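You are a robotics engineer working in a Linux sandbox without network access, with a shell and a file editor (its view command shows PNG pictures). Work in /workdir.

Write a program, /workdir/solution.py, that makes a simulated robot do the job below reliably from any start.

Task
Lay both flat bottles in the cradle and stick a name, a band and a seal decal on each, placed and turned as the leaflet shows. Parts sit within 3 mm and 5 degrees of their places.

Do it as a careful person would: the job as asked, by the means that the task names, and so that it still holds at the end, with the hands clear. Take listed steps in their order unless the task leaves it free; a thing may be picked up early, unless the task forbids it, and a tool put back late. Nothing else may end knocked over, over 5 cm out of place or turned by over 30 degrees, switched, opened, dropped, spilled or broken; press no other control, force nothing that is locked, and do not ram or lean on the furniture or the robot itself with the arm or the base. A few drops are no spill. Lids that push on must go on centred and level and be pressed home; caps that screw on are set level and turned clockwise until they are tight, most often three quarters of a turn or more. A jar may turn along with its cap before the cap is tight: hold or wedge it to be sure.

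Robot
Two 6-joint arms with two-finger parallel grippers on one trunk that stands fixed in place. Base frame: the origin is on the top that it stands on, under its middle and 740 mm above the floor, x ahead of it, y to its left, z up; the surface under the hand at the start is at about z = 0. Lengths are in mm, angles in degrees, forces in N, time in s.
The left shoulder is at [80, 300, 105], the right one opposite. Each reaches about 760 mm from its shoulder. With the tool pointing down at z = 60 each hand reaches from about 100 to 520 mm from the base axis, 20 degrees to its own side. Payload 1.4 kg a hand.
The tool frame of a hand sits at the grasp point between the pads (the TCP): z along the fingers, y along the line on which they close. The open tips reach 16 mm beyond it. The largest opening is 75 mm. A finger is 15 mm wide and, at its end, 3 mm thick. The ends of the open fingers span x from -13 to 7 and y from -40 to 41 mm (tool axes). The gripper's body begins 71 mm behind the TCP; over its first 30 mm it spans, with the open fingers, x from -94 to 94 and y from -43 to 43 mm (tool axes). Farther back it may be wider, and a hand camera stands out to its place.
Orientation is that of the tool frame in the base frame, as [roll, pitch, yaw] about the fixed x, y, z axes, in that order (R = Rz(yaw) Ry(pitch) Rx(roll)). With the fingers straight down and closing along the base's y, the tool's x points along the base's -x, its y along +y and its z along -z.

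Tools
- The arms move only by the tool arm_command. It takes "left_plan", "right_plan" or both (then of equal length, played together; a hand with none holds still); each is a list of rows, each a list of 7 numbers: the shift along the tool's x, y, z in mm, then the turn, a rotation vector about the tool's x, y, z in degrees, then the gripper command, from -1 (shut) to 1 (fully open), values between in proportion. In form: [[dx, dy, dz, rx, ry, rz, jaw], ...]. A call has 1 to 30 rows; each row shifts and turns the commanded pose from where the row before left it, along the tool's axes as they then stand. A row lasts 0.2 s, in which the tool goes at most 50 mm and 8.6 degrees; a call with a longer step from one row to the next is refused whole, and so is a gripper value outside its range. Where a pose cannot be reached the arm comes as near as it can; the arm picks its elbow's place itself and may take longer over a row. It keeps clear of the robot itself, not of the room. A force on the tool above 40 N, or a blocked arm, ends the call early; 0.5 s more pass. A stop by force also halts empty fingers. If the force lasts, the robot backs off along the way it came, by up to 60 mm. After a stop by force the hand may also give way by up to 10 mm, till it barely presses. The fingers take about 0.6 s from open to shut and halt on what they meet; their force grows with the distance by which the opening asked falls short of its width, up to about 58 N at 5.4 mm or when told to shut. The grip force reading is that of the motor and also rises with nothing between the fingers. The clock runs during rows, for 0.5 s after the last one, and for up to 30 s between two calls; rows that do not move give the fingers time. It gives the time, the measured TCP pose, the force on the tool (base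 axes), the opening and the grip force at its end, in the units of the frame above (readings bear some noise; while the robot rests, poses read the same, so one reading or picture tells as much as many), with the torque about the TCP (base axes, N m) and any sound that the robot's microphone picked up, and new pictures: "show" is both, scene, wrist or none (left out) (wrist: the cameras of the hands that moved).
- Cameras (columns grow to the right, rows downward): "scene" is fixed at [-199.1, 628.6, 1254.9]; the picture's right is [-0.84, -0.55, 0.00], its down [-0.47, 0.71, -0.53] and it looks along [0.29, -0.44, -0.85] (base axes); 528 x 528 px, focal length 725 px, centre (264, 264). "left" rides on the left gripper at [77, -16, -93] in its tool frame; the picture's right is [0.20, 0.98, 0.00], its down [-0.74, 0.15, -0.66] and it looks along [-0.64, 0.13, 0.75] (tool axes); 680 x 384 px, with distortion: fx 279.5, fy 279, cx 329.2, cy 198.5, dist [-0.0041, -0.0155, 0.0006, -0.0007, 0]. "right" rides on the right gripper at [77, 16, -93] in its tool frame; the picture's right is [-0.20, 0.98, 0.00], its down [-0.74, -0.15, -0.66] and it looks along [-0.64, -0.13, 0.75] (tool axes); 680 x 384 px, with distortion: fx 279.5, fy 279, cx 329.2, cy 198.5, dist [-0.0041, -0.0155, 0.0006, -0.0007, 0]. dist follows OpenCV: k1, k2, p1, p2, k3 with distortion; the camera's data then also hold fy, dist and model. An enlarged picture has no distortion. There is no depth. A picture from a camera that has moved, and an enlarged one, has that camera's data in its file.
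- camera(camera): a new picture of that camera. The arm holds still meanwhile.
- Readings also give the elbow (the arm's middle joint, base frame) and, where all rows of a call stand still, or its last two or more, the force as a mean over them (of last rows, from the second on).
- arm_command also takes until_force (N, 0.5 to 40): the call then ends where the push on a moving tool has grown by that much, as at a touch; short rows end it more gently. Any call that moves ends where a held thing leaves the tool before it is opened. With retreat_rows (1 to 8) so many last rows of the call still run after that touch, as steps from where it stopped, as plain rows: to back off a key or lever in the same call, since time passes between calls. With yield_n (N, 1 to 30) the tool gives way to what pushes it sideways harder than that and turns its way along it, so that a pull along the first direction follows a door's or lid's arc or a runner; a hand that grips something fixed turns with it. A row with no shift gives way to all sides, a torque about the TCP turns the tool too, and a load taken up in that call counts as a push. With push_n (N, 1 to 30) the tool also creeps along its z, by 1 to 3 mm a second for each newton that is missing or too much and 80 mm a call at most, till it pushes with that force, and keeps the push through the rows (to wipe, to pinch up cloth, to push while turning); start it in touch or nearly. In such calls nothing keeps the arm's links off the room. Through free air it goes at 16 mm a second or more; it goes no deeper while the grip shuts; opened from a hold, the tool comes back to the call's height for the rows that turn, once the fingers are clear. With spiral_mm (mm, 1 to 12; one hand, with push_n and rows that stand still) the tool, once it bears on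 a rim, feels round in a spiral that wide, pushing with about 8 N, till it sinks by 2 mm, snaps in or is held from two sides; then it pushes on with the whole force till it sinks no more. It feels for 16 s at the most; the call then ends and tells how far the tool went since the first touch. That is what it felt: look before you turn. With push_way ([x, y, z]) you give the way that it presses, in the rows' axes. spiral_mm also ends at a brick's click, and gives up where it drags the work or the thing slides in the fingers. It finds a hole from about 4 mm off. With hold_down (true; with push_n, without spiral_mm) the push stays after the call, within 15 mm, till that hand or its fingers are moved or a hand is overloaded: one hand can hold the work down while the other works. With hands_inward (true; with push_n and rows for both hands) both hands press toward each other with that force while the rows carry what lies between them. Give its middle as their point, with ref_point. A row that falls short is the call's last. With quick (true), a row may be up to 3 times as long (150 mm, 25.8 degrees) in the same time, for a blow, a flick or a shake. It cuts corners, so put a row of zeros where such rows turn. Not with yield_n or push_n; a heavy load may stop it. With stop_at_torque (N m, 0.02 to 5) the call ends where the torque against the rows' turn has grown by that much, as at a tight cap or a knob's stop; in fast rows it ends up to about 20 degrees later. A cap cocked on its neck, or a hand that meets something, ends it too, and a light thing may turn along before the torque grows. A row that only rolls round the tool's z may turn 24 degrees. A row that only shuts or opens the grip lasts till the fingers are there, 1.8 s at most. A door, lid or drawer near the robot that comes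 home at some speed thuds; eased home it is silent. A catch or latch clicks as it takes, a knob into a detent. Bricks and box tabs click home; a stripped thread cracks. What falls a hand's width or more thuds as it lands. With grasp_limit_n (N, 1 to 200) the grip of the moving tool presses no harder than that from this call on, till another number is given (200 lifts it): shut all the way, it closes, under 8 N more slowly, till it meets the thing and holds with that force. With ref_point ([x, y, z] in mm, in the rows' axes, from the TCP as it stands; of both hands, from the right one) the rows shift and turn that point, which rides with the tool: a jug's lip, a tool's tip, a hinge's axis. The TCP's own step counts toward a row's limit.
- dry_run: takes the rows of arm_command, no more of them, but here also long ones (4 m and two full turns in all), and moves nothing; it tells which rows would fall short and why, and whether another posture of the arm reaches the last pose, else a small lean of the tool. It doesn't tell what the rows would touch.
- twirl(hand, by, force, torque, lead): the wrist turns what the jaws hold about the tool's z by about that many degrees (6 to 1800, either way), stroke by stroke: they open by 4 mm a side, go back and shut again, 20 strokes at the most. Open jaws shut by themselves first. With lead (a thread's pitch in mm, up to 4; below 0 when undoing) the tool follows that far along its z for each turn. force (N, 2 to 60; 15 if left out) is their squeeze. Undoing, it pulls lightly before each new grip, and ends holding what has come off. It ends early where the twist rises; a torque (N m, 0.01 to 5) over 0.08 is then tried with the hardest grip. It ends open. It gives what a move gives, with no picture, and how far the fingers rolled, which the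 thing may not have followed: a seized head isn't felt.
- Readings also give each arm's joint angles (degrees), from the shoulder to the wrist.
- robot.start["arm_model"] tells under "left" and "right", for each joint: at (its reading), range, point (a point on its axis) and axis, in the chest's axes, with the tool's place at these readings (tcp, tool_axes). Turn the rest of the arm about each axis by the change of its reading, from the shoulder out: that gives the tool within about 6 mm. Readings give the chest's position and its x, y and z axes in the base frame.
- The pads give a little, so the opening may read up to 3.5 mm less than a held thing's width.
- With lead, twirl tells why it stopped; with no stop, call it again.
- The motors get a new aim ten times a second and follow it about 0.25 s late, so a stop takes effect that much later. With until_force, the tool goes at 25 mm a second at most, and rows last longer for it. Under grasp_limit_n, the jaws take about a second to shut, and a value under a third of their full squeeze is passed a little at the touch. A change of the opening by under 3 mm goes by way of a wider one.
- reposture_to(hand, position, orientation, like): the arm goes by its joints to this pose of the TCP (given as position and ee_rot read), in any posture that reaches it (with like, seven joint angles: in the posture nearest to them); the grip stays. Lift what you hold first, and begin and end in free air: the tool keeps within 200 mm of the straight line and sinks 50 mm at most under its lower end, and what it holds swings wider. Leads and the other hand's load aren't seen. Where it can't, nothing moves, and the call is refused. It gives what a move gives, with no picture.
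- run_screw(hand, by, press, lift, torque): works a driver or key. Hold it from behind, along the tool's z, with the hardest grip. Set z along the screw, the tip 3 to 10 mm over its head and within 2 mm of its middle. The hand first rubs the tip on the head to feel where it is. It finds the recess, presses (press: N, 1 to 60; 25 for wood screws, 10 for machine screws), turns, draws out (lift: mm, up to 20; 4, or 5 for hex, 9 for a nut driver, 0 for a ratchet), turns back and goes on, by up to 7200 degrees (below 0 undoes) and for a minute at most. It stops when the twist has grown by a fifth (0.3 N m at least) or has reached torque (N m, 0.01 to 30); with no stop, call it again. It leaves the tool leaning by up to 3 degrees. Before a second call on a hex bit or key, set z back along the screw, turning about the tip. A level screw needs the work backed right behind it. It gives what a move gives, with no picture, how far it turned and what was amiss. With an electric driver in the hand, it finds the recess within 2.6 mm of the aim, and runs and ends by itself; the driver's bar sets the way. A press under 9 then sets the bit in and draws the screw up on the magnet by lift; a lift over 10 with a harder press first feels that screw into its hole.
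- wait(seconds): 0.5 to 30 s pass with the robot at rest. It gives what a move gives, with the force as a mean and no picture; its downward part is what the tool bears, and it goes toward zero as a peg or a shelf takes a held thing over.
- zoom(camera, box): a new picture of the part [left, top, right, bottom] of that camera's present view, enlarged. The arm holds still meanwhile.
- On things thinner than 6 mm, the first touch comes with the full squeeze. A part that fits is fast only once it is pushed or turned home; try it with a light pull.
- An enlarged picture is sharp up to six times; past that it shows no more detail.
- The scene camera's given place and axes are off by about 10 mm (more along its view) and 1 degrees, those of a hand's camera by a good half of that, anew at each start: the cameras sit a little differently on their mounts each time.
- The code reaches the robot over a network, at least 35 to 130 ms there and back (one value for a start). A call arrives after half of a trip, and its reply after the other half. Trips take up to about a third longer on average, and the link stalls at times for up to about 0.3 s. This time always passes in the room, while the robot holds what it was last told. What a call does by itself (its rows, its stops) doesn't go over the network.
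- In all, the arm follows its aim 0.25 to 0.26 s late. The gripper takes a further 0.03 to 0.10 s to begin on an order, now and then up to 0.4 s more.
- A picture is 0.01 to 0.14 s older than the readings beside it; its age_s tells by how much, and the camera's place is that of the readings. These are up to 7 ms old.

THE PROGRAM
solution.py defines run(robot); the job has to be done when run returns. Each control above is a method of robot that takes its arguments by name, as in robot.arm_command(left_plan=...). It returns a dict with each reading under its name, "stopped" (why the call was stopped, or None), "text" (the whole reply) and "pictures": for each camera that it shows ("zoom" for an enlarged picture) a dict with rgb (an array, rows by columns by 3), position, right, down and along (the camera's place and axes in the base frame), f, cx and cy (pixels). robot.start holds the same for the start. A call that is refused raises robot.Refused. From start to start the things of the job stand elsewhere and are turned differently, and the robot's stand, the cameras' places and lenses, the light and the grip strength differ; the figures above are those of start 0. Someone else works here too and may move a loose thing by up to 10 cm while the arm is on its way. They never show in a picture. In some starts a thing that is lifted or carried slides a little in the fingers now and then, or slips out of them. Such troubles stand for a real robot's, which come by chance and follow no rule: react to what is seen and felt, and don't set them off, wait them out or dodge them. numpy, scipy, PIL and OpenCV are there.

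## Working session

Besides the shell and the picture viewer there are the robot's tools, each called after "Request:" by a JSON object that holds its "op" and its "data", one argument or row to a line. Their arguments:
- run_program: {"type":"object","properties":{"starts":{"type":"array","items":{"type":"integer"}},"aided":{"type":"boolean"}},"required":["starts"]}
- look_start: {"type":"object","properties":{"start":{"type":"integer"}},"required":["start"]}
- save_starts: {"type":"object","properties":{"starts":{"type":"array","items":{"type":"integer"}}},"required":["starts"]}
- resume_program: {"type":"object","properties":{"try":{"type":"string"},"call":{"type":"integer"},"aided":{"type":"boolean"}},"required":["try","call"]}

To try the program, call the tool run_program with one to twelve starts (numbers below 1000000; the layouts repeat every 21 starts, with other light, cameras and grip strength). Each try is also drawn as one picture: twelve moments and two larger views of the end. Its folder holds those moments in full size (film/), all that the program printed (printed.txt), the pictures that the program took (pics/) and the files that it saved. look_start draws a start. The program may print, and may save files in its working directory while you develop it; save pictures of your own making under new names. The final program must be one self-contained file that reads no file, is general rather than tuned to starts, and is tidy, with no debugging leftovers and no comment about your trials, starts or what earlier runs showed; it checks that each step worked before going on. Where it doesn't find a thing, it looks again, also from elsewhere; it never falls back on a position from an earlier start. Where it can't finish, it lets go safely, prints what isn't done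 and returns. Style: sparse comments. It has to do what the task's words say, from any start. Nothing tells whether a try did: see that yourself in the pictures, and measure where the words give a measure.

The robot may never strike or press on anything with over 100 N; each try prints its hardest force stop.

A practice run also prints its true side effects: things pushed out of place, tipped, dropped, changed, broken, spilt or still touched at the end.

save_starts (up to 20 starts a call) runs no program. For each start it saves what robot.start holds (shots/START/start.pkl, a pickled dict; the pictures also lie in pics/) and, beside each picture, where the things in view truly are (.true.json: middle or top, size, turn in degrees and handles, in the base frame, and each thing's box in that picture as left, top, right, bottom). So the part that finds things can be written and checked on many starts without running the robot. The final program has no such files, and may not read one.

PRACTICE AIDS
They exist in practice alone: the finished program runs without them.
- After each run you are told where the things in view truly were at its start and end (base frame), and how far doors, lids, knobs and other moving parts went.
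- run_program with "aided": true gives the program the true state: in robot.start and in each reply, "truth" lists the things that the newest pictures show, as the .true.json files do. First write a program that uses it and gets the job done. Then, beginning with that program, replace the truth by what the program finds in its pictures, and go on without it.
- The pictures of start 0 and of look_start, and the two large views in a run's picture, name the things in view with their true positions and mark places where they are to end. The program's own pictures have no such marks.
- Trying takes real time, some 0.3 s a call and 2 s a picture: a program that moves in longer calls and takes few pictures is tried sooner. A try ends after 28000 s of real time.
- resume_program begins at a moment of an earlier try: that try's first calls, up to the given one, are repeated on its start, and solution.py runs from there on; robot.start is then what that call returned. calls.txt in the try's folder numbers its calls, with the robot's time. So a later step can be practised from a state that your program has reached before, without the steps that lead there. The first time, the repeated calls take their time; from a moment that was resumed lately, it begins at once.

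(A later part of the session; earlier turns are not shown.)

```bash
cd /workdir && cat dev/move.py dev/eyes.py dev/scout.py
```

```text
# ---------------------------------------------------------------- moving the arms

TIP = np.array([-1.0, 0.0, 16.0])
SLACK = np.array([0.17, 0.38, 0.58, 0.6, 0.35, 0.29])  # how far each joint trails its command
DROOP = np.array([0.0, -0.05, -0.04, 0.0, 0.0, 0.0])
STIFFNESS = np.array([80.0, 80.0, 80.0, 10.0, 10.0, 10.0])  # N m per radian
JOINT_SETS = [list(c) for n in (1, 2, 3, 4, 6) for c in itertools.combinations(range(6), n)]


class Trouble(Exception):
    pass


def read_pose(reply, hand):
    R = Rotation.from_euler("xyz", reply[hand + "_ee_rot"], degrees=True).as_matrix()
    return pose(R, reply[hand + "_position"])


def read_joints(reply, hand):
    q = np.delete(np.array(reply[hand + "_joint angles"], float), 2)
    solved = inverse(hand, read_pose(reply, hand))
    return q if solved is None or np.abs(solved - q).max() > 0.5 else (q + solved) / 2


def tip_error(now, goal):
    turn = untwist(pose(goal[:3, :3] @ now[:3, :3].T))[3:]
    return np.r_[apply(goal, TIP) - apply(now, TIP), turn]


def shifted(T, x=0.0, y=0.0, z=0.0):
    return pose(None, (x, y, z)) @ T


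class Arms:
    """Keeps track of both arms' commands and brings the tools to true poses."""

    def __init__(self, robot):
        self.robot, self.reply = robot, robot.start
        self.cmd = {h: self.q(h) for h in SIDE}
        self.gap = {h: self.opening(h) for h in SIDE}
        self.adrift = set(SIDE)
        self.lens = {h: View(robot.start["pictures"][h]) for h in SIDE}
        self.belief = Belief({h: inv(read_pose(self.reply, h)) @ self.lens[h].told for h in SIDE})

    def q(self, h):
        return read_joints(self.reply, h)

    def opening(self, h):
        return self.reply[h + "_finger_gap"]

    def stance(self, h):
        return Stance(h, self.q(h), self.cmd[h] - self.q(h), self.opening(h))

    def tool(self, h):
        return self.belief.tool(self.stance(h))

    def rows(self, h, start, plan, gaps):
        """Rows as the robot rounds them, and the command that they truly lead to."""
        aim, rows = forward(h, start), []
        for q, gap in zip(plan, gaps):
            v = untwist(inv(aim) @ forward(h, q))
            v = np.r_[v[:3].round(1), v[3:].round(2)]
            aim = aim @ twist(v)
            rows.append([*map(float, v), float(min(1.0, gap / 37.5 - 1))])
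        end = inverse(h, aim)
        return rows, plan[-1] if end is None or np.abs(end - plan[-1]).max() > 0.5 else end

    def send(self, h, plan, gaps=None, **options):
        """Plays joint commands, one a row; tells whether the arm went through with them."""
        gaps = [self.gap[h]] * len(plan) if gaps is None else gaps
        before, done = self.q(h), True
        for k in range(0, len(plan), 30):
            rows, self.cmd[h] = self.rows(h, self.cmd[h], plan[k:k + 30], gaps[k:k + 30])
            self.reply = self.robot.arm_command(**{h + "_plan": rows}, **options)
            self.gap[h] = gaps[k + len(rows) - 1]
            if self.reply["stopped"] or "out of reach" in self.reply["text"]:
                note("stopped:", self.reply["stopped"] or self.reply["text"].split("out of reach")[-1][40:150].replace("\n", " "))
                self.cmd[h], done = self.q(h), False
                self.adrift.add(h)
                break
        self.belief.moved(h, np.abs(self.q(h) - before).max())
        return done

    def grip(self, h, gap, **options):
        self.send(h, [self.cmd[h]], [gap], **options)

    def resync(self, h):
        """Rows are relative, so after a stop the command is set anew as an absolute pose."""
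        T = forward(h, self.cmd[h])
        position, angles = T[:3, 3].round(), Rotation.from_matrix(T[:3, :3]).as_euler("xyz", degrees=True).round(1)
        q = inverse(h, pose(Rotation.from_euler("xyz", angles, degrees=True).as_matrix(), position))
        if q is None:
            return
        try:
            self.reply = self.robot.reposture_to(hand=h, position=position.tolist(), orientation=angles.tolist(),
                                                 like=np.insert(q, 2, 0).tolist())
            self.cmd[h] = q
            self.adrift.discard(h)
        except self.robot.Refused:
            pass

    def follow(self, h, way, mm=35.0):
        """Goes along a path that is straight in the joints."""
        plan = []
        for a, b in zip(way, way[1:]):
            n = int(np.abs(b - a).max() / 8) + 1
            while True:
                qs = [a + (b - a) * k / n for k in range(1, n + 1)]
                steps = np.array(self.rows(h, a, qs, [0] * n)[0])
                if (np.linalg.norm(steps[:, :3], axis=1).max() < mm
                        and np.linalg.norm(steps[:, 3:6], axis=1).max() < 8.2):
                    break
                n += 1
            plan += qs
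        done = self.send(h, plan + plan[-1:])
        if done and h in self.adrift:
            self.resync(h)
        return done

    def glide(self, h, targets, mm=5.0, gaps=None, **options):
        """Goes in straight lines through true poses, each joint led by its slack. Gaps: one for each pose."""
        A, at, cmd, plan = self.tool(h), self.q(h), self.cmd[h], []
        for T in targets:
            v = untwist(inv(A) @ T)
            n = 1 if gaps else int(max(np.linalg.norm(v[:3]) / mm, np.linalg.norm(v[3:]) / 4)) + 1
            for k in range(1, n + 1):
                q = self.belief.joints(h, A @ twist(v * k / n), cmd - at)
                if joint_room(q) < 0.3 or np.abs(q - at).max() > 25:
                    raise Trouble("a pose is out of reach")
                moving = np.abs(q - at) > 0.15
                cmd = np.where(moving, q + np.sign(q - at) * SLACK + DROOP, cmd)
                at = np.where(moving, q, at)
                plan.append(np.clip(cmd, LIMITS[:, 0] + 0.3, LIMITS[:, 1] - 0.3))
            A = T
        if gaps:
            return self.send(h, plan + plan[-1:], [self.gap[h], *gaps], **options)
        return self.send(h, plan + plan[-1:], **options)

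    def settle(self, h, T, tol=0.9, tries=8):
        """Nudges as few joints as will do, since each one moves in small jerks. Gives the tip's distance."""
        weight = np.array([1, 1, 1, 0.55, 0.55, 0.55])
        for left in range(tries, -1, -1):
            miss = tip_error(self.tool(h), T)
            off = np.linalg.norm(miss[:3])
            if not left or off > 15 or (off < tol and np.linalg.norm(miss[3:]) < 1.5):
                note("  settle", tries - left, miss.round(1))
                return off
            q, best = self.q(h), (np.inf, None)
            J = np.array([tip_error(forward(h, q), forward(h, q + e * 0.01)) * 100 * weight for e in np.eye(6)]).T
            for joints in JOINT_SETS:
                A, step = J[:, joints], np.zeros(6)
                step[joints] = np.linalg.solve(A.T @ A + 0.05 * np.eye(len(joints)), A.T @ (miss * weight))
                cost = np.sum((J @ step - miss * weight) ** 2) + 0.13 ** 2 * np.sum(A ** 2)
                if cost < best[0] and np.abs(step[joints]).min() > 0.12 and joint_room(q + step) > 1.1:
                    best = cost, step
            if best[1] is None:
                return off
            step, lag = best[1], self.cmd[h] - q - DROOP
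            lead = np.maximum(SLACK, np.sign(step) * lag - 0.5 * np.abs(step)) * np.sign(step)
            cmd = q + DROOP + np.where(step != 0, step + lead, np.clip(lag, -0.6 * SLACK, 0.6 * SLACK))
            if not self.send(h, [cmd, cmd]):
                return off

    def bear(self, h, newtons):
        """Presses the fingertips straight down where they stand. Gives the force felt."""
        q = self.q(h)
        sink = np.array([tip_error(forward(h, q + e * 0.01), forward(h, q))[2] * 100 for e in np.eye(6)])
        give = np.degrees(np.degrees(sink * newtons / 1000) / STIFFNESS)
        give = np.clip(q + give + np.tanh(give / 0.3) * SLACK, LIMITS[:, 0] + 0.3, LIMITS[:, 1] - 0.3) - q
        n = int(np.abs(give).max() / 2) + 3
        self.send(h, [q + give * min(k / n, 1) for k in range(1, n + 4)])
        note("  bear", self.reply[h + "_ft_force"], tip_error(forward(h, q), forward(h, self.q(h))).round(1))
        return self.reply[h + "_ft_force"][2]

    def ease(self, h):
        q, give = self.q(h), self.cmd[h] - self.q(h)
        n = int(np.abs(give).max() / 2) + 3
        self.send(h, [q + give * k / n for k in range(n - 1, -1, -1)])

    def reach(self, h, T, mm=5.0, tol=0.9, tries=8):
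        if not self.glide(h, [T], mm):
            raise Trouble("the %s arm was stopped" % h)
        return self.settle(h, T, tol, tries)


# ---------------------------------------------------------------- looking

class Eyes(Arms):
    """Finds the things and keeps the belief up to date."""

    def __init__(self, robot):
        super().__init__(robot)
        self.slots = {(kind, side): (side, flat_pose(*d.on_feeder, 0, LINER_Z + 0.3))
                      for kind, d in DECALS.items() for side in SIDE}
        self.holding, self.leaflet, self.rng = {}, None, np.random.default_rng(0)

    def things(self, h=None):
        return [k for k in THINGS + [("held", h)] if k in self.belief.known]

    def solids(self, key):
        if key == CRADLE:
            return cradle_solids([side for side in SIDE if not self.belief.rest.get(("bottle", side))])
        if key[0] == "feeder":
            return feeder_solids(key, self.stock(key[1]))
        return [Solid(key, BOTTLE, "red", 18, 16 if key[0] == "bottle" and self.belief.rest[key] else -1)]

    def stock(self, side):
        return [(kind, T) for (kind, _), (feeder, T) in self.slots.items() if feeder == side]

    def body(self, h):
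        return arm_balls(h, self.q(h), hand_balls(h, self.opening(h)))

    def shoot(self, h, points=None):
        """A picture from a hand's camera; an enlarged one of the points, if there are any."""
        if points is None:
            picture = self.robot.camera(camera=h)["pictures"][h]
        else:
            lens = self.lens[h]
            uv = lens.pixel(apply(inv(self.tool(h) @ self.belief.mount(h)), points))
            size = lens.size * np.clip((np.ptp(uv, axis=0) / lens.size).max(), 0.25, 0.9)
            corner = np.clip((uv.min(0) + uv.max(0) - size) / 2, 0, lens.size - size)
            picture = self.robot.zoom(camera=h, box=[int(v) for v in (*corner, *(corner + size))])["pictures"]["zoom"]
        view = View(picture, self.stance(h))
        view.balls = np.r_[MAST, self.body(OTHER[h]), self.body(h)[:12]]
        return self.prepare(view)

    def prepare(self, view):
        h = view.stance.hand
        view.mask = finger_mask(view, self.belief.mount(h), view.stance.gap)
        view.screens = [(key, b) for key in self.things(h) for b in screens_of(key)]
        return view

    def accept(self, fit):
        self.belief.x, self.belief.P = fit.x, fit.P

    def find_fingers(self, views):
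        """The camera's place on the hand, from the fingers' outline against the brighter backgrounds."""
        h, view = views[0].stance.hand, copy.copy(views[0])
        grey = np.sort([v.rgb.mean(2) for v in views], 0)[-2].astype(np.float32)
        view.maps = {"dark": -cv2.GaussianBlur(np.minimum(grey, np.median(grey[:190])), (0, 0), 0.6)}
        fit = self.belief.fit(view, finger_solids(h, view.stance.gap))
        good, tried = fit.hits.get(("fingers", h), (0, 1))
        note("fingers", h, good, tried, fit.x[self.belief.at[h, "mount"]])
        if good > 0.7 * tried:
            self.accept(fit)
        return good > 0.7 * tried

    def update(self, view, keys=None):
        """Fits the known things to a picture. Gives those that were confirmed and those that were missed."""
        keys, missed = self.things(view.stance.hand) if keys is None else keys, set()
        for key in keys:
            self.belief.loosen(key, 0.04)
        while keys:
            fit = self.belief.fit(view, [s for key in keys for s in self.solids(key)])
            share = {key: good / tried for key, (good, tried) in fit.hits.items() if tried >= 12}
            note("  fit", {k: v.tolist() for k, v in fit.hits.items()}, round(fit.surprise, 1))
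            if not share:
                break
            worst = min(share, key=share.get)
            if share[worst] > 0.3 and fit.surprise < 45:
                if sum(good for good, _ in fit.hits.values()) < 25:
                    break
                self.accept(fit)
                return {key for key, (good, _) in fit.hits.items() if good >= 25}, missed
            keys = [key for key in share if key != worst]
            missed.add(worst)
        return set(), missed

    def region(self, key):
        x, y = PLAN[..., 0], PLAN[..., 1]
        region = (x > 40) & (x < 460)
        if key != CRADLE:
            middle = self.belief.thing(CRADLE)[1, 3] if CRADLE in self.belief.known else 0.0
            region &= SIDE[key[1]] * (y - middle) > 20
        for other in self.things():
            if other != key and other[0] == key[0]:
                region &= np.linalg.norm(PLAN - self.belief.thing(other)[:2, 3], axis=2) > 70
        return region

    def detect(self, view, key):
        """Looks for a thing anywhere in the picture, and takes it into the belief if its edges bear that out."""
        z, parts = pattern(key[0], self.stock(key[-1]))
        plan = plan_view(view, self.belief.camera(view), z)
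        yaws = range(-180, 180, 5) if key[0] == "feeder" and len(parts) > 2 else range(-90, 90, 5)
        score, place = best_match([plan], parts, yaws, self.region(key))
        if score < 0.55:
            return False
        before, fits = copy.deepcopy(self.belief), []
        view.screens = [s for s in view.screens if s[0] != key]
        for turned in ((0, 1) if key[0] == "bottle" else (0,)):
            x, y, yaw = place
            shift = -26 * turned * rot("z", yaw)[:2, 0]
            self.belief.set(key, (3.5, 3.5, 2.5), (x + shift[0], y + shift[1], wrap(yaw + 180 * turned)))
            self.belief.rest[key] = 0.0
            self.belief.attach(view, key)
            fit = self.belief.fit(view, self.solids(key))
            good, tried = fit.hits.get(key, (0, 1))
            fits.append((good / tried - 0.06 * turned, good, fit))
        share, good, fit = max(fits, key=lambda f: f[0])
        note("  detect", key, round(score, 2), place, [(round(f[0], 2), int(f[1])) for f in fits], fit.x[self.belief.at[key]])
        if share < 0.55 or good < 40:
            self.belief = before
            return False
        self.accept(fit)
        self.prepare(view)
        return True

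    def find_leaflet(self, views):
        z, parts = pattern("leaflet")
        plans = [plan_view(v, self.belief.camera(v), z) for v in views]
        score, place = best_match(plans, parts, range(-30, 31, 3), PLAN[..., 0] > 300)
        note("leaflet", round(score, 2), place)
        self.leaflet = flat_pose(*place) if score > 0.4 else None


# ---------------------------------------------------------------- going about and looking round

def area(x, y, a=130, b=130):
    return patch(flat_pose(x, y, 0), a, b)


class Scout(Planner):
    """Moves the arms through the room, one at a time, and finds the things."""

    def travel(self, h, goal, alone=True):
        if alone:
            self.park(OTHER[h])
        if h in self.adrift:
            self.cmd[h] = self.q(h)
        for margin in (22.0, 12.0):
            way = self.space(h).path(self.cmd[h], goal, margin)
            if way is not None:
                if not self.follow(h, way):
                    raise Trouble("the %s arm was stopped on its way" % h)
                return
        raise Trouble("there is no free way for the %s arm" % h)

    def travel_to(self, h, T):
        q = self.belief.joints(h, T)
        if joint_room(q) < 0.5:
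            raise Trouble("a pose is out of reach")
        self.travel(h, q)

    def park(self, h):
        if np.abs(self.q(h) - PARK).max() > 5:
            self.travel(h, PARK, False)

    def look_at(self, points, dist, hands=SIDE, steep=50, away=()):
        options = [self.viewpoint(h, points, dist, steep, away) for h in hands]
        _, h, q = min(options, key=lambda o: o[0] + 15 * (np.abs(self.q(o[1]) - PARK).max() < 5))
        if q is None:
            raise Trouble("there is no place to look from")
        self.travel(h, q)
        return self.shoot(h)

    def scan(self, view, keys=THINGS):
        self.update(self.prepare(view))
        for key in keys:
            if key not in self.belief.known:
                self.detect(view, key)

    def replay(self, views):
        for view in views:
            self.belief.moved(view.stance.hand, 90)
            self.scan(view)

    def survey(self):
        for h in SIDE:
            self.follow(h, [self.cmd[h], np.array([self.cmd[h][0], -12, 93, 83, 90, 0])])
            self.park(h)
        views = {}
        for h, s in SIDE.items():
            areas = [area(160, 470 * s, 110, 70), area(280, 380 * s), area(250, 200 * s), area(230, 30 * s, 150)]
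            views[h] = [self.look_at(points, 330, [h]) for points in areas]
            while not self.find_fingers(views[h]):
                if len(views[h]) > 7:
                    raise Trouble("the %s fingers can't be made out" % h)
                views[h].append(self.look_at(area(280, self.rng.uniform(100, 450) * s, 60, 60), 260, [h]))
            self.replay(views[h][::-1])
        self.find_leaflet(views["left"] + views["right"])
        for key in THINGS:
            if key not in self.belief.known:
                self.search(key)
        for h in ("right", "left"):
            places = []
            for _ in range(2):
                views[h].append(self.look_at(self.extent(CRADLE), 230, [h], away=places))
                self.update(views[h][-1])
                places.append(views[h][-1].told[:3, 3])
        self.belief.doubt(0.08)
        for h in ("right", "left"):
            self.find_fingers(views[h])
            self.replay(views[h])

    def search(self, key, near=None):
        self.belief.forget(key)
        s = SIDE.get(key[-1], 0)
        areas = [area(270, 350 * s), area(160, 470 * s, 110, 90), area(240, 180 * s), area(340, 480 * s), area(200, 40 * s)]
        places = []
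        for points in ([] if near is None else [area(*near)]) + areas * 2:
            view = self.look_at(points, 330, away=places)
            self.scan(view, [key])
            if key in self.belief.known:
                return view
            places.append(view.told[:3, 3])
        raise Trouble("the %s can't be found" % " ".join(key[::-1]))

    def locate(self, key, hands=SIDE, away=()):
        """Takes a close look at a thing, and looks for it anew if it isn't where it was."""
        for _ in range(3):
            if key not in self.belief.known:
                self.search(key)
            view = self.look_at(self.extent(key), 200, hands, 40, away)
            if self.confirm(view, key):
                return view
            away = [*away, view.told[:3, 3]]
            if key not in self.belief.known:
                self.search(key, self.belief.thing(key)[:2, 3])
        raise Trouble("the %s can't be made out" % " ".join(key[::-1]))

    def confirm(self, view, key):
        found, missed = self.update(view)
        if key in missed and key != CRADLE:
            self.belief.forget(key)
            self.detect(view, key)
        return key in found
```

```bash
cd /workdir && cat dev/plan.py dev/bottles.py
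```

```text
# ---------------------------------------------------------------- choosing grips

Pinch = namedtuple("Pinch", "hand flip skew pick lay")
Grasp = namedtuple("Grasp", "hand flip lean along")
PARK = np.array([-50, -15, 85, 70, 90, 0.0])
SEAT_X, SEAT_Z, BOTTLE_TOP, HOVER = 3.2, 26.0, 34.0, 42.0
DEPTH, BITE = 7.0, 13.5
FINGER_EDGES = np.array([(x, y, z) for z in range(16, -36, -6) for y in (0, 2 + (16 - z) * 0.17)
                         for x in (6, -7 - (16 - z) * 0.6 - max(-6 - z, 0) * 0.3)])


def patch(T, a, b, z=30.0):
    return apply(T, [(i * a, j * b, z) for i in np.linspace(-1, 1, 5) for j in np.linspace(-1, 1, 5)])


def parked_balls(hand):
    return arm_balls(hand, PARK, hand_balls(hand, 75))


def finger_points(gap):
    return np.concatenate([(FINGER_EDGES + (0, gap / 2, 0)) * (1, s, 1) for s in (1, -1)])


def pinch_pose(frame, pinch, pitch, x, z, gap):
    """Tool pose with the lower finger's tip at (x, z) of a frame whose x runs along the decal, away from the hand."""
    R = rot("y", pitch) @ np.array([[0, 0, 1], [1, 0, 0], [0, 1, 0]]) @ rot("y", pinch.skew) @ rot("z", 180 * pinch.flip)
    return frame @ pose(R, (x, 0, z) + rot("y", pitch)[:, 2] * gap / 2 - R @ TIP)


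def fold_frame(T, kind):
    """From a decal's middle to the line along which its pinched flap folds up."""
    return T @ pose(None, (DECALS[kind].flap - DECALS[kind].length / 2, 0, 0))


def ray(pitch):
    return np.array([-math.cos(math.radians(pitch)), math.sin(math.radians(pitch))])


def pinch_depth(kind, pitch, skew):
    """Opening for the scoop, and how far the flap's end reaches past the middle of the fingertips."""
    flap, (back, up), corner = DECALS[kind].flap, ray(pitch), 6 * abs(math.sin(math.radians(skew)))
    depth = min(DEPTH, flap - 3.5 - corner, (-2 * flap * math.sin(math.radians(pitch - 10)) * back - 2) / up - corner)
    return ((depth + corner) * up + 2) / -back, depth


def scoop_path(kind, pitch, skew):
    """Openings, and places of the lower fingertip from behind the flap's end until the flap is ready to be pinched.

    The jaws shut in bites, each from the last place, since one long stroke would shove the decal along. They meet
    a little above the fold, so that they lift it instead of driving it into the liner."""
    flap, (gap, depth) = DECALS[kind].flap, pinch_depth(kind, pitch, skew)
    gaps = np.linspace(gap, 0, math.ceil(gap / BITE) + 1)
    raised = pitch - math.degrees(math.asin((gaps[-2] / 2 - 1.5) / flap))
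    way = [flap * ray(raised * t) - depth * ray(pitch) for t in np.linspace(0, 1, 5)]
    return gaps, [way[0] - (6, 0), *way]


def fold_path(kind, pitch, stand):
    """Places of the fingertips from where the held decal lies flat up to where only its far end touches.

    From the third on, the decal is too steep for its glue to take."""
    third, way = DECALS[kind].flap, [stand * ray(pitch)]
    for far, drag in zip((0, *np.linspace(18, pitch, 4)), (0, 0, 1.5, 3.5, 6)):
        way.append((2 * third + drag, 0) + third * (ray(far) + ray((pitch + 2 * far) / 3)) + way[0])
    return way


def skim_height(pitch, skew):
    """Height of the lower fingertip's inner edge as the finger just clears a surface."""
    back, up = ray(pitch)
    return 0.3 - 2 * back + 6 * abs(math.sin(math.radians(skew))) * up


class Planner(Eyes):
    """Knows the room and chooses how to hold things."""

    def boxes(self, without=None):
        thing, here, out = self.belief.thing, np.eye(4), []
        out.append(box(here, (480, -700, 0), (700, 700, 72)))
        if self.leaflet is None:
            out.append(box(pose(rot("y", 27), (345, 0, 0)), (0, -420, -20), (100, 420, 300)))
        else:
            out.append(box(self.leaflet @ pose(rot("y", 27)), (0, -214, -20), (100, 214, 300)))
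        if any(key not in self.belief.known and key != without for key in THINGS):
            out.append(box(here, (60, -600, 0), (480, 600, 78)))
        for key in self.things():
            if key == CRADLE:
                out.append(box(thing(key), (-96, -112, 0), (92, 112, BED_Z)))
                out.append(box(thing(key), (138, -60, 0), (162, 60, 56)))
                out += [box(thing(key), (x0, -112, 0), (x1, 112, 44)) for x0, x1 in ((-93, -62), (30, 80))]
            elif key[0] == "feeder":
                out.append(box(thing(key), (FEEDER_EDGE, -66, 0), (41, 66, LINER_Z)))
                out += [box(self.on_feeder(decal), (-DECALS[decal[0]].length / 2, -11, -1), (0, 11, 0.5))
                        for decal, (side, _) in self.slots.items() if side == key[1] and decal != without]
            elif key != without:
                out.append(box(thing(key), (-87, -29, 0), (87, 29, BOTTLE_TOP)))
        return out

    def space(self, h, gap=None, without=None, other=None):
        tool = hand_balls(h, self.gap[h] if gap is None else gap)
        if h in self.holding:
            tool, without = np.r_[self.holding[h][1], tool], self.holding[h][0]
        other = self.body(OTHER[h]) + (0, 0, 0, 15) if other is None else other
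        B = self.belief
        return Space(h, self.boxes(without), other, tool, B.base(h, B.x), B.bias(self.stance(h), B.x))

    def on_feeder(self, decal):
        side, T = self.slots[decal]
        return self.belief.thing(("feeder", side)) @ T

    def on_bottle(self, decal):
        d = DECALS[decal[0]]
        return self.belief.thing(("bottle", decal[1])) @ flat_pose(d.along, 0, d.turn, BOTTLE_TOP + 0.15)

    def seat(self, side):
        return self.belief.thing(CRADLE) @ pose(None, (SEAT_X, SIDE[side] * BED_Y, SEAT_Z))

    def strain(self, h, steps, without=None):
        """How awkward the worst of some (pose, gap) is for the arm: 0 if easy, None if out of the question."""
        parked, worst, spaces = parked_balls(OTHER[h]), 0.0, {}
        qs = [self.belief.joints(h, T) for T, _ in steps]
        if min(map(joint_room, qs)) < 1.8:
            return None
        for q, (T, gap) in zip(qs, steps):
            if gap not in spaces:
                spaces[gap] = self.space(h, gap, without, parked)
            room, robot = spaces[gap].room_gaps(q)[:-N_TIP].min(), spaces[gap].robot_gaps(q).min()
            fingers = spaces[gap].distance(apply(T, finger_points(gap))).min()
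            if room < 6 or robot < 11 or fingers < 0.4:
                return None
            worst = max(worst, max(20 - room, 0) + max(28 - robot, 0) + 2 * max(8 - joint_room(q), 0))
        return worst

    def best_pitch(self, decal, pinch, place, picking):
        """The least awkward pitch at which to take a decal from a place or to lay it there, and its cost."""
        kind, best = decal[0], (np.inf, None)
        for pitch in sorted(range(30, DECALS[kind].steepest + 1 if picking else 91, 5), key=lambda p: abs(p - 48)):
            price, (gap, depth) = 0.02 * (pitch - 48) ** 2, pinch_depth(kind, pitch, pinch.skew)
            flap = DECALS[kind].flap
            stand = flap - pinch_depth(kind, 50, pinch.skew)[1]
            flat = stand * ray(pitch)
            if picking:
                way = scoop_path(kind, pitch, pinch.skew)[1]
                tips = [(tip, gap) for tip in (way[0] + 22 * ray(pitch), way[0], way[1], way[-1])]
                tips += [(flat, 0), (flat + (0, DECALS[kind].length * 0.8), 0)]
                price += 4 * max(6 - depth - 3 * abs(math.sin(math.radians(pinch.skew))), 0) ** 2
            else:
                skim = (-flap - 4, skim_height(pitch, pinch.skew))
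                tips = [(flat, 0), (fold_path(kind, pitch, stand)[-1] + (0, 20), 0), (skim, 12)]
            if price < best[0] and (depth > 1 or not picking):
                steps = [(pinch_pose(fold_frame(place, kind), pinch, pitch, *tip, gap), gap) for tip, gap in tips]
                strain = self.strain(pinch.hand, steps, decal)
                if strain is not None and price + strain < best[0]:
                    best = price + strain, pitch
        return best

    def choose_pinch(self, decal, source, goal):
        options = []
        for h, flip, skew in itertools.product(SIDE, (0, 1), range(-60, 61, 15)):
            pinch = Pinch(h, flip, skew, 0, 0)
            cost, lay = self.best_pitch(decal, pinch, goal, False)
            more, pick = (0, None) if lay is None else self.best_pitch(decal, pinch, source, True)
            if pick is not None:
                options.append((cost + more + 0.35 * abs(skew) + 3 * (h != decal[1]), Pinch(h, flip, skew, pick, lay)))
        return sorted(options)

    def grasp_pose(self, bottle, grasp):
        R = rot("y", 180 + grasp.lean) @ rot("z", 180 * grasp.flip)
        return bottle @ pose(R, (grasp.along, 0, 22.5))

    def grasp_strain(self, key, bottle, grasp):
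        T = self.grasp_pose(bottle, grasp)
        return self.strain(grasp.hand, [(T, 75), (shifted(T, z=HOVER), 75)], key)

    def choose_grasp(self, key, goal):
        options = []
        for h, flip, lean, along in itertools.product(SIDE, (0, 1), range(-36, 37, 9), (-10, -30, 8)):
            grasp = Grasp(h, flip, lean, along)
            cost = 0.25 * abs(lean) + 0.5 * abs(along + 10) + 4 * flip + 3 * (h != key[1])
            for place in (self.belief.thing(key), goal):
                strain = self.grasp_strain(key, place, grasp)
                if strain is None:
                    break
                cost += strain
            else:
                options.append((cost, grasp))
        return sorted(options)

    def viewpoint(self, h, points, dist, steep=50, away=(), busy=()):
        """Joints from which the hand's camera has the points in sight, if possible not from the places `away`.

        The other arm is parked or else `busy`, filling these sets of balls in turn; the picture is due at the first."""
        mount, lens, middle, options = self.belief.mount(h), self.lens[h], points.mean(0), []
        mask, now, rng = finger_mask(lens, mount, self.gap[h], 4), self.q(h), self.rng
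        for _ in range(6000 if busy else 3000):
            tilt, far = rng.uniform(0, steep), rng.uniform(0.85, 1.5 if busy else 1.3)
            D = rot("z", rng.uniform(0, 360)) @ rot("y", 180 - tilt)
            R = D @ rot("z", rng.uniform(0, 360)) @ rot("x", rng.uniform(-25, 8)) @ rot("y", rng.uniform(-22, 22))
            C = pose(R, middle - D[:, 2] * far * dist)
            q = inverse(h, C @ inv(mount))
            if joint_room(q) > 4:
                uv = lens.pixel(apply(inv(C), points))
                seen = lens.inside(uv, 12) & (sample(mask, uv) < 0.5)
                if busy:
                    seen &= ~behind_balls(points - C[:3, 3], busy[0] - (*C[:3, 3], 0))
                crowd = sum(max(0.0, 1 - np.linalg.norm(C[:3, 3] - p) / (0.6 * dist)) for p in away)
                effort = 0.7 * tilt + 0.1 * np.abs(q - now).max() + 40 * abs(far - 1) + 80 * crowd
                options.append(((400 if busy else 150) * (1 - seen.mean()) + effort, C))
        space = self.space(h, other=np.concatenate(busy) + (0, 0, 0, 22) if busy else parked_balls(OTHER[h]))
        for cost, C in sorted(options, key=lambda o: o[0]):
            q = self.belief.joints(h, C @ inv(mount))
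            if joint_room(q) > 3 and space.clearance(q) > 24:
                return cost, h, q
        return np.inf, h, None

    def lookout(self, decal, h, poses):
        """Joints from which the free hand sees the bottle and the decal's far part while hand h lays it."""
        d, tool = DECALS[decal[0]], hand_balls(h, 6)
        busy = [arm_balls(h, self.belief.joints(h, T), tool) for T in poses]
        part = patch(self.on_bottle(decal) @ pose(None, (d.flap / 2 + 4, 0, 0)), d.flap - 4, 11, 0)
        return self.viewpoint(OTHER[h], np.r_[part, part, self.extent(("bottle", decal[1]))], 200, 55, busy=busy)

    def extent(self, key):
        size = {"cradle": (85, 100, BED_Z), "feeder": (55, 66, LINER_Z), "bottle": (92, 34, BOTTLE_TOP)}[key[0]]
        return patch(self.belief.thing(key), *size)


# ---------------------------------------------------------------- the bottles

BOTTLE_BALLS = np.array([(x, y, 17, 19) for x in range(-72, 60, 22) for y in (-13, 13)] + [(75, 0, 17, 16)], float)


class Loader(Scout):
    """Lays the bottles in the cradle."""

    def seat_error(self, side):
        D = inv(self.seat(side)) @ self.belief.thing(("bottle", side))
        return np.r_[D[:3, 3], yaw_of(D)]

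    def load(self, side):
        key = ("bottle", side)
        for attempt in range(7):
            try:
                self.locate(key)
                note("seat error", side, self.seat_error(side))
                if (np.abs(self.seat_error(side)) < (1.6 if attempt < 4 else 2.5, 2, 1, 2)).all():
                    return
                options = self.choose_grasp(key, self.seat(side))
                if not options:
                    raise Trouble("no grasp fits")
                grasp = options[0][1]
                note("grasp", options[0])
                self.take_bottle(key, grasp)
                self.put_bottle(key, grasp.hand, lambda: self.seat(side))
            except Trouble as trouble:
                note("TROUBLE", trouble)
                self.free_hands()
        raise Trouble("the %s bottle doesn't lie in the cradle" % side)

    def take_bottle(self, key, grasp):
        h, held = grasp.hand, ("held", grasp.hand)

        def goal(z=0.0):
            return shifted(self.grasp_pose(self.belief.thing(key), grasp), z=z)

        self.park(OTHER[h])
        self.grip(h, 75)
        self.travel_to(h, goal(HOVER))
        for height in (HOVER, HOVER, 0):
            self.reach(h, goal(height), 6, 1.5, 3)
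            if not self.confirm(self.shoot(h), key):
                raise Trouble("the bottle isn't where it was")
        if self.reach(h, goal(), 4, 1.5, 4) > 4:
            raise Trouble("the hand doesn't get down to the bottle")
        self.grip(h, 0, grasp_limit_n=200)
        if not 52 < self.opening(h) < 61:
            raise Trouble("the bottle wasn't grasped")
        seen, aimed = inv(self.tool(h)) @ self.belief.thing(key), inv(self.grasp_pose(np.eye(4), grasp))
        x, _, z = (inv(aimed) @ seen)[:3, 3]
        self.belief.rest[held] = aimed @ pose(None, (x, 0, z))
        self.belief.set(held, (1.5, 0.4, 1.5, 0.6, 1.5, 0.6))
        self.belief.rest[key] = 0.0
        self.belief.forget(key)
        self.holding[h] = key, np.c_[apply(self.belief.thing(held), BOTTLE_BALLS[:, :3]), BOTTLE_BALLS[:, 3]]
        if not self.glide(h, [shifted(self.tool(h), z=HOVER)], 8):
            raise Trouble("the bottle couldn't be lifted")
        self.check_hold(h)

    def check_hold(self, h):
        """Looks where the bottle sits in the fingers, and where the hand is."""
        view, held = self.shoot(h), ("held", h)
        for slide in (0.5, 4, 10):
            if self.opening(h) < 50:
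                break
            self.belief.loosen(held, (slide, 0.05, slide, 0.05, slide, 0.05))
            if held in self.update(view)[0]:
                note("held", self.belief.x[self.belief.at[held]])
                self.holding[h][1][:, :3] = apply(self.belief.thing(held), BOTTLE_BALLS[:, :3])
                return
        raise Trouble("the bottle isn't held as it should be")

    def put_bottle(self, key, h, place):
        held = ("held", h)

        def goal(x, z):
            return place() @ pose(None, (x, 0, z)) @ inv(self.belief.thing(held))

        self.travel_to(h, goal(3, HOVER))
        for x, z, tol in ((3, HOVER - 10, 2), (3, 22, 0.9), (1, 3, 0.9)):
            self.check_hold(h)
            self.reach(h, goal(x, z), 4, tol, 5)
        self.check_hold(h)
        self.reach(h, goal(0, 0), 2, 0.8, 5)
        B, T = self.belief, self.tool(h) @ self.belief.thing(held)
        self.grip(h, 75)
        del self.holding[h]
        B.forget(held)
        B.set(key, (1.5, 1.5, 1), (T[0, 3], T[1, 3], yaw_of(T)))
        B.rest[key] = float(place()[2, 3])
        self.glide(h, [shifted(self.tool(h), z=HOVER)], 8)

    def free_hands(self):
        """Lets go and rises from wherever a step has failed."""
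        for h in SIDE:
            if h in self.holding:
                self.grip(h, 75)
                del self.holding[h]
                self.belief.forget(("held", h))
            for _ in range(6):
                if self.space(h).clearance(self.q(h)) > 15:
                    break
                try:
                    self.glide(h, [shifted(self.tool(h), z=12)], 6)
                except Trouble:
                    break
```

```bash
cd /workdir && cat dev/decals.py dev/devtools.py; cat tmp/exp0.py; cat tmp/l.sh tmp/g.py; cat tmp/p1.py tmp/p4.py
```

```text
# ---------------------------------------------------------------- the decals

DABS = {"name": [(0, 0), (14, 0), (26, 0), (-14, 0), (-26, 0)],
        "band": [(0, 0), (10, 0), (18, 0), (-10, 0), (-18, 0)],
        "seal": [(0, 0), (10, 0), (-10, 0), (0, 8), (0, -8)]}


class Labeller(Loader):
    """Peels the decals off their feeders and sticks them on."""

    def __init__(self, robot):
        super().__init__(robot)
        self.prints = {}

    def close_up(self, h, T, kind, margin=12):
        return self.shoot(h, patch(T, DECALS[kind].length / 2 + margin, DECALS[kind].width / 2 + margin, 0))

    def learn(self, side):
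        """Takes the look of a feeder's decals while they are still untouched."""
        key, places, decals = ("feeder", side), [], [(kind, side) for kind in DECALS]
        for _ in range(3):
            h = self.locate(key, away=places).stance.hand
            view = self.shoot(h, patch(self.on_feeder(decals[0]), 40, 68, 0))
            self.update(view, [key])
            for decal in decals:
                look = Print(decal[0], view, inv(self.belief.camera(view)) @ self.on_feeder(decal))
                note("print", decal, round(look.quality, 1))
                if decal not in self.prints or look.quality > self.prints[decal].quality:
                    self.prints[decal] = look
            if min(self.prints[decal].quality for decal in decals) > 6:
                return
            places.append(view.told[:3, 3])

    def measure(self, h, decal, place, **options):
        view = self.close_up(h, place, decal[0])
        found = self.prints[decal].find(view, inv(self.belief.camera(view)) @ place, **options)
        note("measure", h[0], decal, round(found[0], 2), found[1], round(found[2], 1), truth(self, decal[0]))
        return found

    def find_on_feeder(self, decal):
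        side, places = self.slots[decal][0], []
        for reach in (9, 20, 30):
            view = self.locate(("feeder", side), away=places)
            score, offset, _ = self.measure(view.stance.hand, decal, self.on_feeder(decal), reach=reach)
            if score > 0.55:
                if np.abs(offset).max() > 1.2:
                    self.slots[decal] = side, self.slots[decal][1] @ flat_pose(*offset)
                return
            places.append(view.told[:3, 3])
        del self.slots[decal]
        raise Trouble("the decal is no longer on its feeder")

    def peel(self, decal, pinch):
        """Scoops up the overhanging flap and pulls the decal off. Gives the fingertips' distance from the fold."""
        h, kind, key, pitch = pinch.hand, decal[0], ("feeder", self.slots[decal][0]), pinch.pick
        gaps, way = scoop_path(kind, pitch, pinch.skew)

        def at(tip):
            return pinch_pose(fold_frame(self.on_feeder(decal), kind), pinch, pitch, *tip, self.gap[h])

        self.park(OTHER[h])
        self.grip(h, gaps[0])
        self.travel_to(h, at(way[0] + 22 * ray(pitch) + (0, 10)))
        for tip in (way[0] + 22 * ray(pitch), way[0]):
            if not self.confirm(self.shoot(h), key):
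                raise Trouble("the feeder isn't where it was")
            self.reach(h, at(tip), 4, 1.2, 4)
        self.update(self.shoot(h))
        self.reach(h, at(way[1] - (0.5, 0)), 2, 1.0)
        self.glide(h, [at(tip) for tip in way[2:-1]], 2)
        for gap in gaps[1:]:
            self.reach(h, at(way[-1]), 2, 1.0, 4)
            self.spy("ready", decal, h)
            self.grip(h, gap, grasp_limit_n=6)
        self.grip(h, 0, grasp_limit_n=200)
        self.spy("shut", decal, h)
        tip = apply(inv(fold_frame(self.on_feeder(decal), kind)) @ self.tool(h), TIP)[[0, 2]]
        stand, rest = float(tip @ ray(pitch)), DECALS[kind].length - DECALS[kind].flap
        note("stand", tip, stand)
        arc = [tip + ((1, 0) + ray(pitch * t)) * (0.4 * rest, rest) for t in (0.25, 0.5, 0.75, 1)]
        self.glide(h, [at(tip) for tip in arc + [arc[-1] + (0, 15)]], 3)
        self.spy("peeled", decal, h)
        if np.linalg.norm(tip_error(self.tool(h), at(arc[-1] + (0, 15)))[:3]) > 9:
            self.glide(h, [at(arc[1])], 3)
            self.grip(h, gaps[0])
            raise Trouble("the decal doesn't come off")
        if self.measure(h, decal, self.on_feeder(decal), reach=14)[0] > 0.5:
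            raise Trouble("the decal stayed on the feeder")
        out = inv(at((0, 0)))[:3, :3] @ self.on_feeder(decal)[:3, :3] @ rot("y", pitch)[:, 0]
        self.holding[h] = decal, np.array([(*(TIP + out * s), 13) for s in np.arange(8, DECALS[kind].length - 12, 12)])
        return stand

    def lay(self, decal, pinch, stand):
        """Draws the decal down from its far end, lifting it again until it lies right. Gives where it lies."""
        h, kind, pitch, aim = pinch.hand, decal[0], pinch.lay, np.eye(4)
        arc = fold_path(kind, pitch, stand)

        def at(tip):
            return pinch_pose(fold_frame(self.on_bottle(decal) @ aim, kind), pinch, pitch, *tip, 0)

        self.travel_to(h, at(arc[-1] + (0, 22)))
        cost, eye, q = self.lookout(decal, h, [at(tip) for tip in (arc[0], arc[-1] + (0, 22), (-DECALS[kind].flap - 6, 25))])
        note("lookout", cost)
        if cost < 130:
            self.travel(eye, q, False)
            self.update(self.shoot(eye))
        else:
            eye = h
        for z in (10, 3):
            self.update(self.shoot(h))
            self.reach(h, at(arc[-1] + (0, z)), 4, 1.5, 3)
        self.glide(h, [at(tip) for tip in arc[:1:-1]], 2.5)
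        for attempt in range(8):
            self.update(self.shoot(h))
            self.settle(h, at(arc[2]), 0.7, 6)
            self.glide(h, [at(arc[1]), at(arc[0] - (0, 0.5))], 2)
            self.update(self.shoot(h))
            self.measure(h, decal, self.on_bottle(decal), held=True)
            self.update(self.shoot(eye))
            score, offset, height = self.measure(eye, decal, self.on_bottle(decal), held=True)
            self.eye = eye
            if score < 0.35:
                note("TROUBLE not seen")
                return self.on_bottle(decal)
            if math.hypot(*offset[:2]) < 1.1 + 0.12 * attempt and abs(offset[2]) < 2 + 0.2 * attempt or attempt == 7:
                return self.on_bottle(decal) @ flat_pose(*offset)
            now = inv(self.on_bottle(decal)) @ self.tool(h) @ inv(at(arc[0])) @ self.on_bottle(decal) @ aim
            note("now", untwist(now), "aim", untwist(aim))
            lift = [shifted(self.tool(h), *(at(tip) - at(arc[0]))[:3, 3]) for tip in arc[1:4]]
            aim = inv(flat_pose(*offset)) @ flat_pose(*now[:2, 3], yaw_of(now))
            self.glide(h, lift + [at(arc[3]), at(arc[2])], 2.5)

    def let_go(self, decal, pinch, place):
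        """Lowers the flap on the finger that its glue clings to, and draws that finger off level with the bottle."""
        h, flap, frame, along = pinch.hand, DECALS[decal[0]].flap, fold_frame(place, decal[0]), ray(pinch.lay)
        tip = apply(inv(frame) @ self.tool(h), TIP)
        depth, low = np.clip(flap - tip[[0, 2]] @ along, 3, flap - 2), skim_height(pinch.lay, pinch.skew)
        flattest = math.degrees(math.asin(min((low + depth * along[1]) / flap, 1)))
        wide = max(depth * math.tan(math.radians(min(pinch.lay - flattest, 65))) + 4, 9)
        note("let go", tip, round(depth, 1), round(flattest), round(wide))
        T = self.tool(h)

        def at(lower, gap):
            x, z = lower + along[::-1] * (gap / 2, -gap / 2)
            return shifted(T, *frame[:3, :3] @ (x - tip[0], 0, z - tip[2]))

        def lowered(angle):
            return (flap - 1) * ray(max(angle, flattest + 1)) - depth * along

        self.spy("down", decal, h)
        self.grip(h, 5)
        self.holding.pop(h, None)
        self.glide(h, [at(lowered(pinch.lay - 20), 5)], 1)
        self.grip(h, wide)
        self.spy("open", decal, h)
        for _ in range(2):
            if self.glide(h, [at(lowered(0), wide)], 1) and self.glide(h, [at((-flap - 4, low), wide)], 1):
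                break
        self.spy("off", decal, h)
        self.glide(h, [at((-flap - 6, low + 4), wide), at((-flap - 6, 25), wide)], 3)
        self.spy("end", decal, h)
        self.measure(self.eye, decal, self.on_bottle(decal), held=True)

    def dab_pose(self, decal, R, spot, z):
        """The shut fingertips' lowest part stands over a spot of the decal."""
        tips = np.r_[FINGER[:4], FINGER[:4] * (1, -1, 1)] @ R.T
        lowest = tips[tips[:, 2] < tips[:, 2].min() + 1].mean(0)
        return pose(R, apply(self.on_bottle(decal), (*spot, z)) - lowest)

    def choose_dab(self, decal):
        options = []
        for h, yaw, lean, tip in itertools.product(SIDE, range(0, 360, 90), (0, -12, 12, -24, 24, -36, 36), (0, -15, 15)):
            R = rot("z", yaw_of(self.on_bottle(decal)) + yaw) @ rot("x", lean) @ rot("y", 180 + tip)
            cost = 0.6 * abs(lean) + abs(tip) + 15 * (yaw % 180 == 0) + 10 * (np.abs(self.q(h) - PARK).max() < 5)
            if not options or cost < min(options)[0]:
                spots = DABS[decal[0]]
                steps = [(self.dab_pose(decal, R, spot, z), 0) for spot in spots[2::2] for z in (2, 25)]
                strain = self.strain(h, steps)
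                if strain is not None:
                    options.append((cost + strain, len(options), h, R))
        if not options:
            raise Trouble("no hand can press the decal on")
        return min(options)[2:]

    def press(self, decal):
        h, R = self.choose_dab(decal)
        note("dab", h, R[:, 2], R[:, 1])
        self.park(OTHER[h])
        self.grip(h, 0)
        self.travel_to(h, self.dab_pose(decal, R, (0, 0), 25))
        self.update(self.shoot(h))
        self.measure(h, decal, self.on_bottle(decal))
        for spot in DABS[decal[0]]:
            for depth in (0, 2, 4):
                over = self.dab_pose(decal, R, spot, 7)
                self.glide(h, [shifted(self.tool(h), z=max(0, over[2, 3] - self.tool(h)[2, 3])), over,
                               shifted(over, z=-7.5 - depth)], 3)
                force = self.bear(h, 12)
                self.ease(h)
                if force > 7:
                    break
            else:
                raise Trouble("the decal couldn't be pressed on")
        self.glide(h, [shifted(self.tool(h), z=30)], 5)

    def inspect(self, decal):
        """The decal's distance from its place and its turn, or None if it isn't seen there."""
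        places = []
        for _ in range(3):
            view = self.locate(("bottle", decal[1]), away=places)
            score, (x, y, turn), _ = self.measure(view.stance.hand, decal, self.on_bottle(decal))
            if score > 0.6:
                return math.hypot(x, y), abs(turn)
            places.append(view.told[:3, 3])
        return None

    def stick(self, decal):
        for attempt in range(4):
            try:
                if decal in self.slots:
                    self.find_on_feeder(decal)
                    options = self.choose_pinch(decal, self.on_feeder(decal), self.on_bottle(decal))
                    if not options:
                        raise Trouble("no hand can carry it there")
                    pinch = options[0][1]
                    note(decal, options[0])
                    stand = self.peel(decal, pinch)
                    del self.slots[decal]
                    self.let_go(decal, pinch, self.lay(decal, pinch, stand))
                self.press(decal)
                return
            except Trouble as trouble:
                note("TROUBLE", decal, trouble)
                self.free_hands()
                if "no hand" in str(trouble) or "no longer" in str(trouble):
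                    return

    def spy(self, *a):
        pass


_log = []
_ctr = [None]


def note(*a):
    if __name__ == "builtins" or globals().get("OFFLINE"):
        return print(*a)
    with open("log.txt", "a") as f:
        print(_ctr[0].n if _ctr[0] else "", *a, file=f)
    if str(a[0]).startswith("TROUBLE"):
        print(_ctr[0].n if _ctr[0] else "", *a)


def overlay(E, v, reach=3):
    B = E.belief
    im = v.rgb[..., ::-1].copy()
    for s, p, n, uv in B.contours(v, [s for k in E.things(v.stance.hand) for s in E.solids(k)], B.x):
        off, st = find_edges(colour_map(v, s.colour), uv, n, reach, s.least)
        for u, o, t in zip(uv, off, st):
            cv2.circle(im, tuple((u * 16).round().astype(int)), 14, (0, 255, 0) if t > 0 and abs(o) < 1.1 else (0, 255, 255) if t > 0 else (255, 0, 255), -1, cv2.LINE_AA, 4)
    return im


def keep(name, rgb):
    import os
    os.makedirs("ov", exist_ok=True)
    cv2.imwrite("ov/%03d%s.jpg" % (_ctr[0].n if _ctr[0] else 0, name), np.clip(rgb, 0, 255).astype(np.uint8)[..., ::-1] if rgb.ndim == 3 else np.clip(rgb, 0, 255).astype(np.uint8))


def _update(self, view, keys=None, _f=Eyes.update):
    out = _f(self, view, keys)
    if _ctr[0]:
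        keep("", overlay(self, view)[..., ::-1])
    return out


Eyes.update = _update


def dump(name, obj):
    import pickle

    class P(pickle.Pickler):
        def persistent_id(self, o):
            return o.__name__ if isinstance(o, type) and o in (Belief, View, Stance, globals().get("Pinch"), globals().get("Grasp"), globals().get("Print")) else None
    with open(name + ".pkl", "wb") as f:
        P(f).dump(obj)


def undump(path):
    import pickle

    class U(pickle.Unpickler):
        def persistent_load(self, n):
            return globals()[n]
    return U(open(path, "rb")).load()


class Counter:
    def __init__(self, robot, n=0):
        self._r, self.n, self.truth = robot, n, {}
        _ctr[0] = self

    def __getattr__(self, k):
        a = getattr(self._r, k)
        if k in ("start", "Refused"):
            return a

        def f(**kw):
            self.n += 1
            r = a(**kw)
            self.truth = r.get("truth") or self.truth
            return r
        return f


def checkpoint(job, name):
    job.reply = job.robot.wait(seconds=0.5)
    d = {k: v for k, v in job.__dict__.items() if k not in ("robot", "reply")}
    dump(name, (job.robot.n, d))
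    note("CHECKPOINT", name, job.robot.n, "t", job.reply["t"])


def restore(cls, robot, path):
    n, d = undump(path)
    job = cls.__new__(cls)
    job.__dict__.update(d)
    job.robot, job.reply = Counter(robot, n), robot.start
    return job


def truth(job, word):
    return [(t["name"][:10], t["centre"], t["yaw"], t["tilt"]) for t in job.robot.truth if word in t["name"] and "carton" not in t["name"]]


np.set_printoptions(precision=2, suppress=True, linewidth=170)
def run(robot):
    J=resume(robot,'/workdir/runs/046_start4/bottles.pkl')
    key=('feeder','left'); h='left'
    J.locate(key)
    def st(tag):
        J.spy(tag,('feeder',),h); print(tag,apply(J.tool(h),TIP).round(1),round(yaw_of(J.tool(h))),J.reply[h+'_ft_force'],[t[1:] for t in truth(J,'feeder') if t[1][1]>0])
    J.park('right'); J.grip(h,75)
    F=J.belief.thing(key); q=None
    def at(z,yaw): return F@pose(rot('z',yaw)@rot('y',180),(0,0,LINER_Z+16+z))
    yaw=min((0,180),key=lambda y:J.strain(h,[(at(2,y),75)]) if J.strain(h,[(at(2,y),75)]) is not None else 999)
    J.travel_to(h,at(25,yaw)); J.update(J.shoot(h)); J.reach(h,at(1,yaw),3); st('over')
    for n,d in ((15,(1,0,0)),(28,(1,0,0)),(28,(0,0,1)),(28,(0,1,0)),(28,(-1,0,0))):
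        R=J.tool(h)[:3,:3]; v=R.T@np.array([d[0],d[1],0])*3; w=R.T@np.array([0,0,d[2]])*1.5
        rows=[[0,0,0,0,0,0,1]]*3+[[*map(float,v),*map(float,w),1]]*10
        J.reply=J.robot.arm_command(left_plan=rows,push_n=n,hold_down=True); print(J.reply['text'].split('\n')[0][:200],J.reply['stopped']); J.cmd[h]=J.q(h)
        st('n%d'%n)
    J.glide(h,[shifted(J.tool(h),z=40)]); st('up')
d=${1:-$(ls -d runs/* | tail -1)}; grep -v "fit\|settle\|print" $d/log.txt | sed 's/\[(.*//' | cut -c1-150
import sys,cv2,numpy as np,glob
# g.py cols scale files...
n=int(sys.argv[1]); sc=float(sys.argv[2]); fs=sys.argv[3:]
ims=[cv2.resize(cv2.imread(f),None,fx=sc,fy=sc,interpolation=cv2.INTER_AREA if sc<1 else cv2.INTER_CUBIC) for f in fs]
h=max(i.shape[0] for i in ims); w=max(i.shape[1] for i in ims); P=[]
for f,i in zip(fs,ims):
    c=np.zeros((h,w,3),np.uint8); c[:i.shape[0],:i.shape[1]]=i
    cv2.putText(c,f.split('/')[-1][:-4],(3,14),0,0.5,(0,255,255),1); P.append(c)
while len(P)%n: P.append(np.zeros((h,w,3),np.uint8))
cv2.imwrite('/workdir/tmp/a.png',np.vstack([np.hstack(P[k:k+n]) for k in range(0,len(P),n)]))
import sys; sys.path.insert(0,'dev')
from load import load; G=load('kin','room','cam','edge','things','prints','belief','move','eyes','plan','devtools'); globals().update(G)
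from layouts import layout
import pickle,time
def world(s,seated=True):
    L=layout(s)
    class R: start=pickle.load(open(f'shots/{s}/start.pkl','rb'))
    E=Planner(R); B=E.belief
    B.set(CRADLE,(1,1,1),(165,L['y0'],0))
    for h in SIDE:
        B.set(('feeder',h),(1,1,1),L['feeder',h])
        B.set(('bottle',h),(1,1,1),(168,L['y0']+68*SIDE[h],0) if seated else L['bottle',h]); B.rest['bottle',h]=26 if seated else 0
    E.leaflet=flat_pose(*L['leaflet'])@flat_pose(-96,0,0)
    return E
if __name__=='__main__':
  for s in map(int,sys.argv[1:]):
    E=world(s); out=''; t=time.time()
    for kind in DECALS:
        for side in SIDE:
            d=(kind,side); o=E.choose_pinch(d,E.on_feeder(d),E.on_bottle(d)); del E.slots[d]
            out+=f'{kind[0]}{side[0]}:'+(f'{o[0][1].hand[0].upper()}{o[0][1].flip} {o[0][1].skew:+3d} {o[0][1].pick}/{o[0][1].lay} c{o[0][0]:2.0f} n{len(o):<2d}' if o else '-------------------- ')+'| '
    print(f'{s:2d}',out,round(time.time()-t),flush=True)
import sys; sys.path.insert(0,'tmp')
from p1 import *
side=sys.argv[1]
for s in (12,1,6):
    E=world(s); key=('feeder',side); y0=layout(s)['y0']; E.leaflet=flat_pose(430,y0,0)
    lays={}
    for kind in DECALS:
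        d=(kind,side); lays[kind]=[]
        for h,flip,skew in itertools.product(SIDE,(0,1),range(-40,41,10)):
            P=Pinch(h,flip,skew,0,0); c,p=E.best_pitch(d,P,E.on_bottle(d),False)
            if p: lays[kind].append((c+0.35*abs(skew),P))
        lays[kind].sort()
    print('y0',y0,side)
    for yaw in (-30,-15,0,15,30):
        for x in (200,240,280,320):
            row=f'{yaw:+3d} x{x} '
            for dy in (170,210,250):
                E.belief.set(key,(1,1,1),(x,y0+SIDE[side]*dy,yaw)); row+=f'| {dy}:'
                for kind in DECALS:
                    d=(kind,side); best=(99,'-')
                    for c,P in lays[kind]:
                        if c<best[0]:
                            m,p=E.best_pitch(d,P,E.on_feeder(d),True)
                            if p: best=min(best,(c+m,P.hand[0]))
                    row+=f' {best[1]}{best[0]:2.0f}' if best[0]<99 else '  - '
            print(row,flush=True)
```

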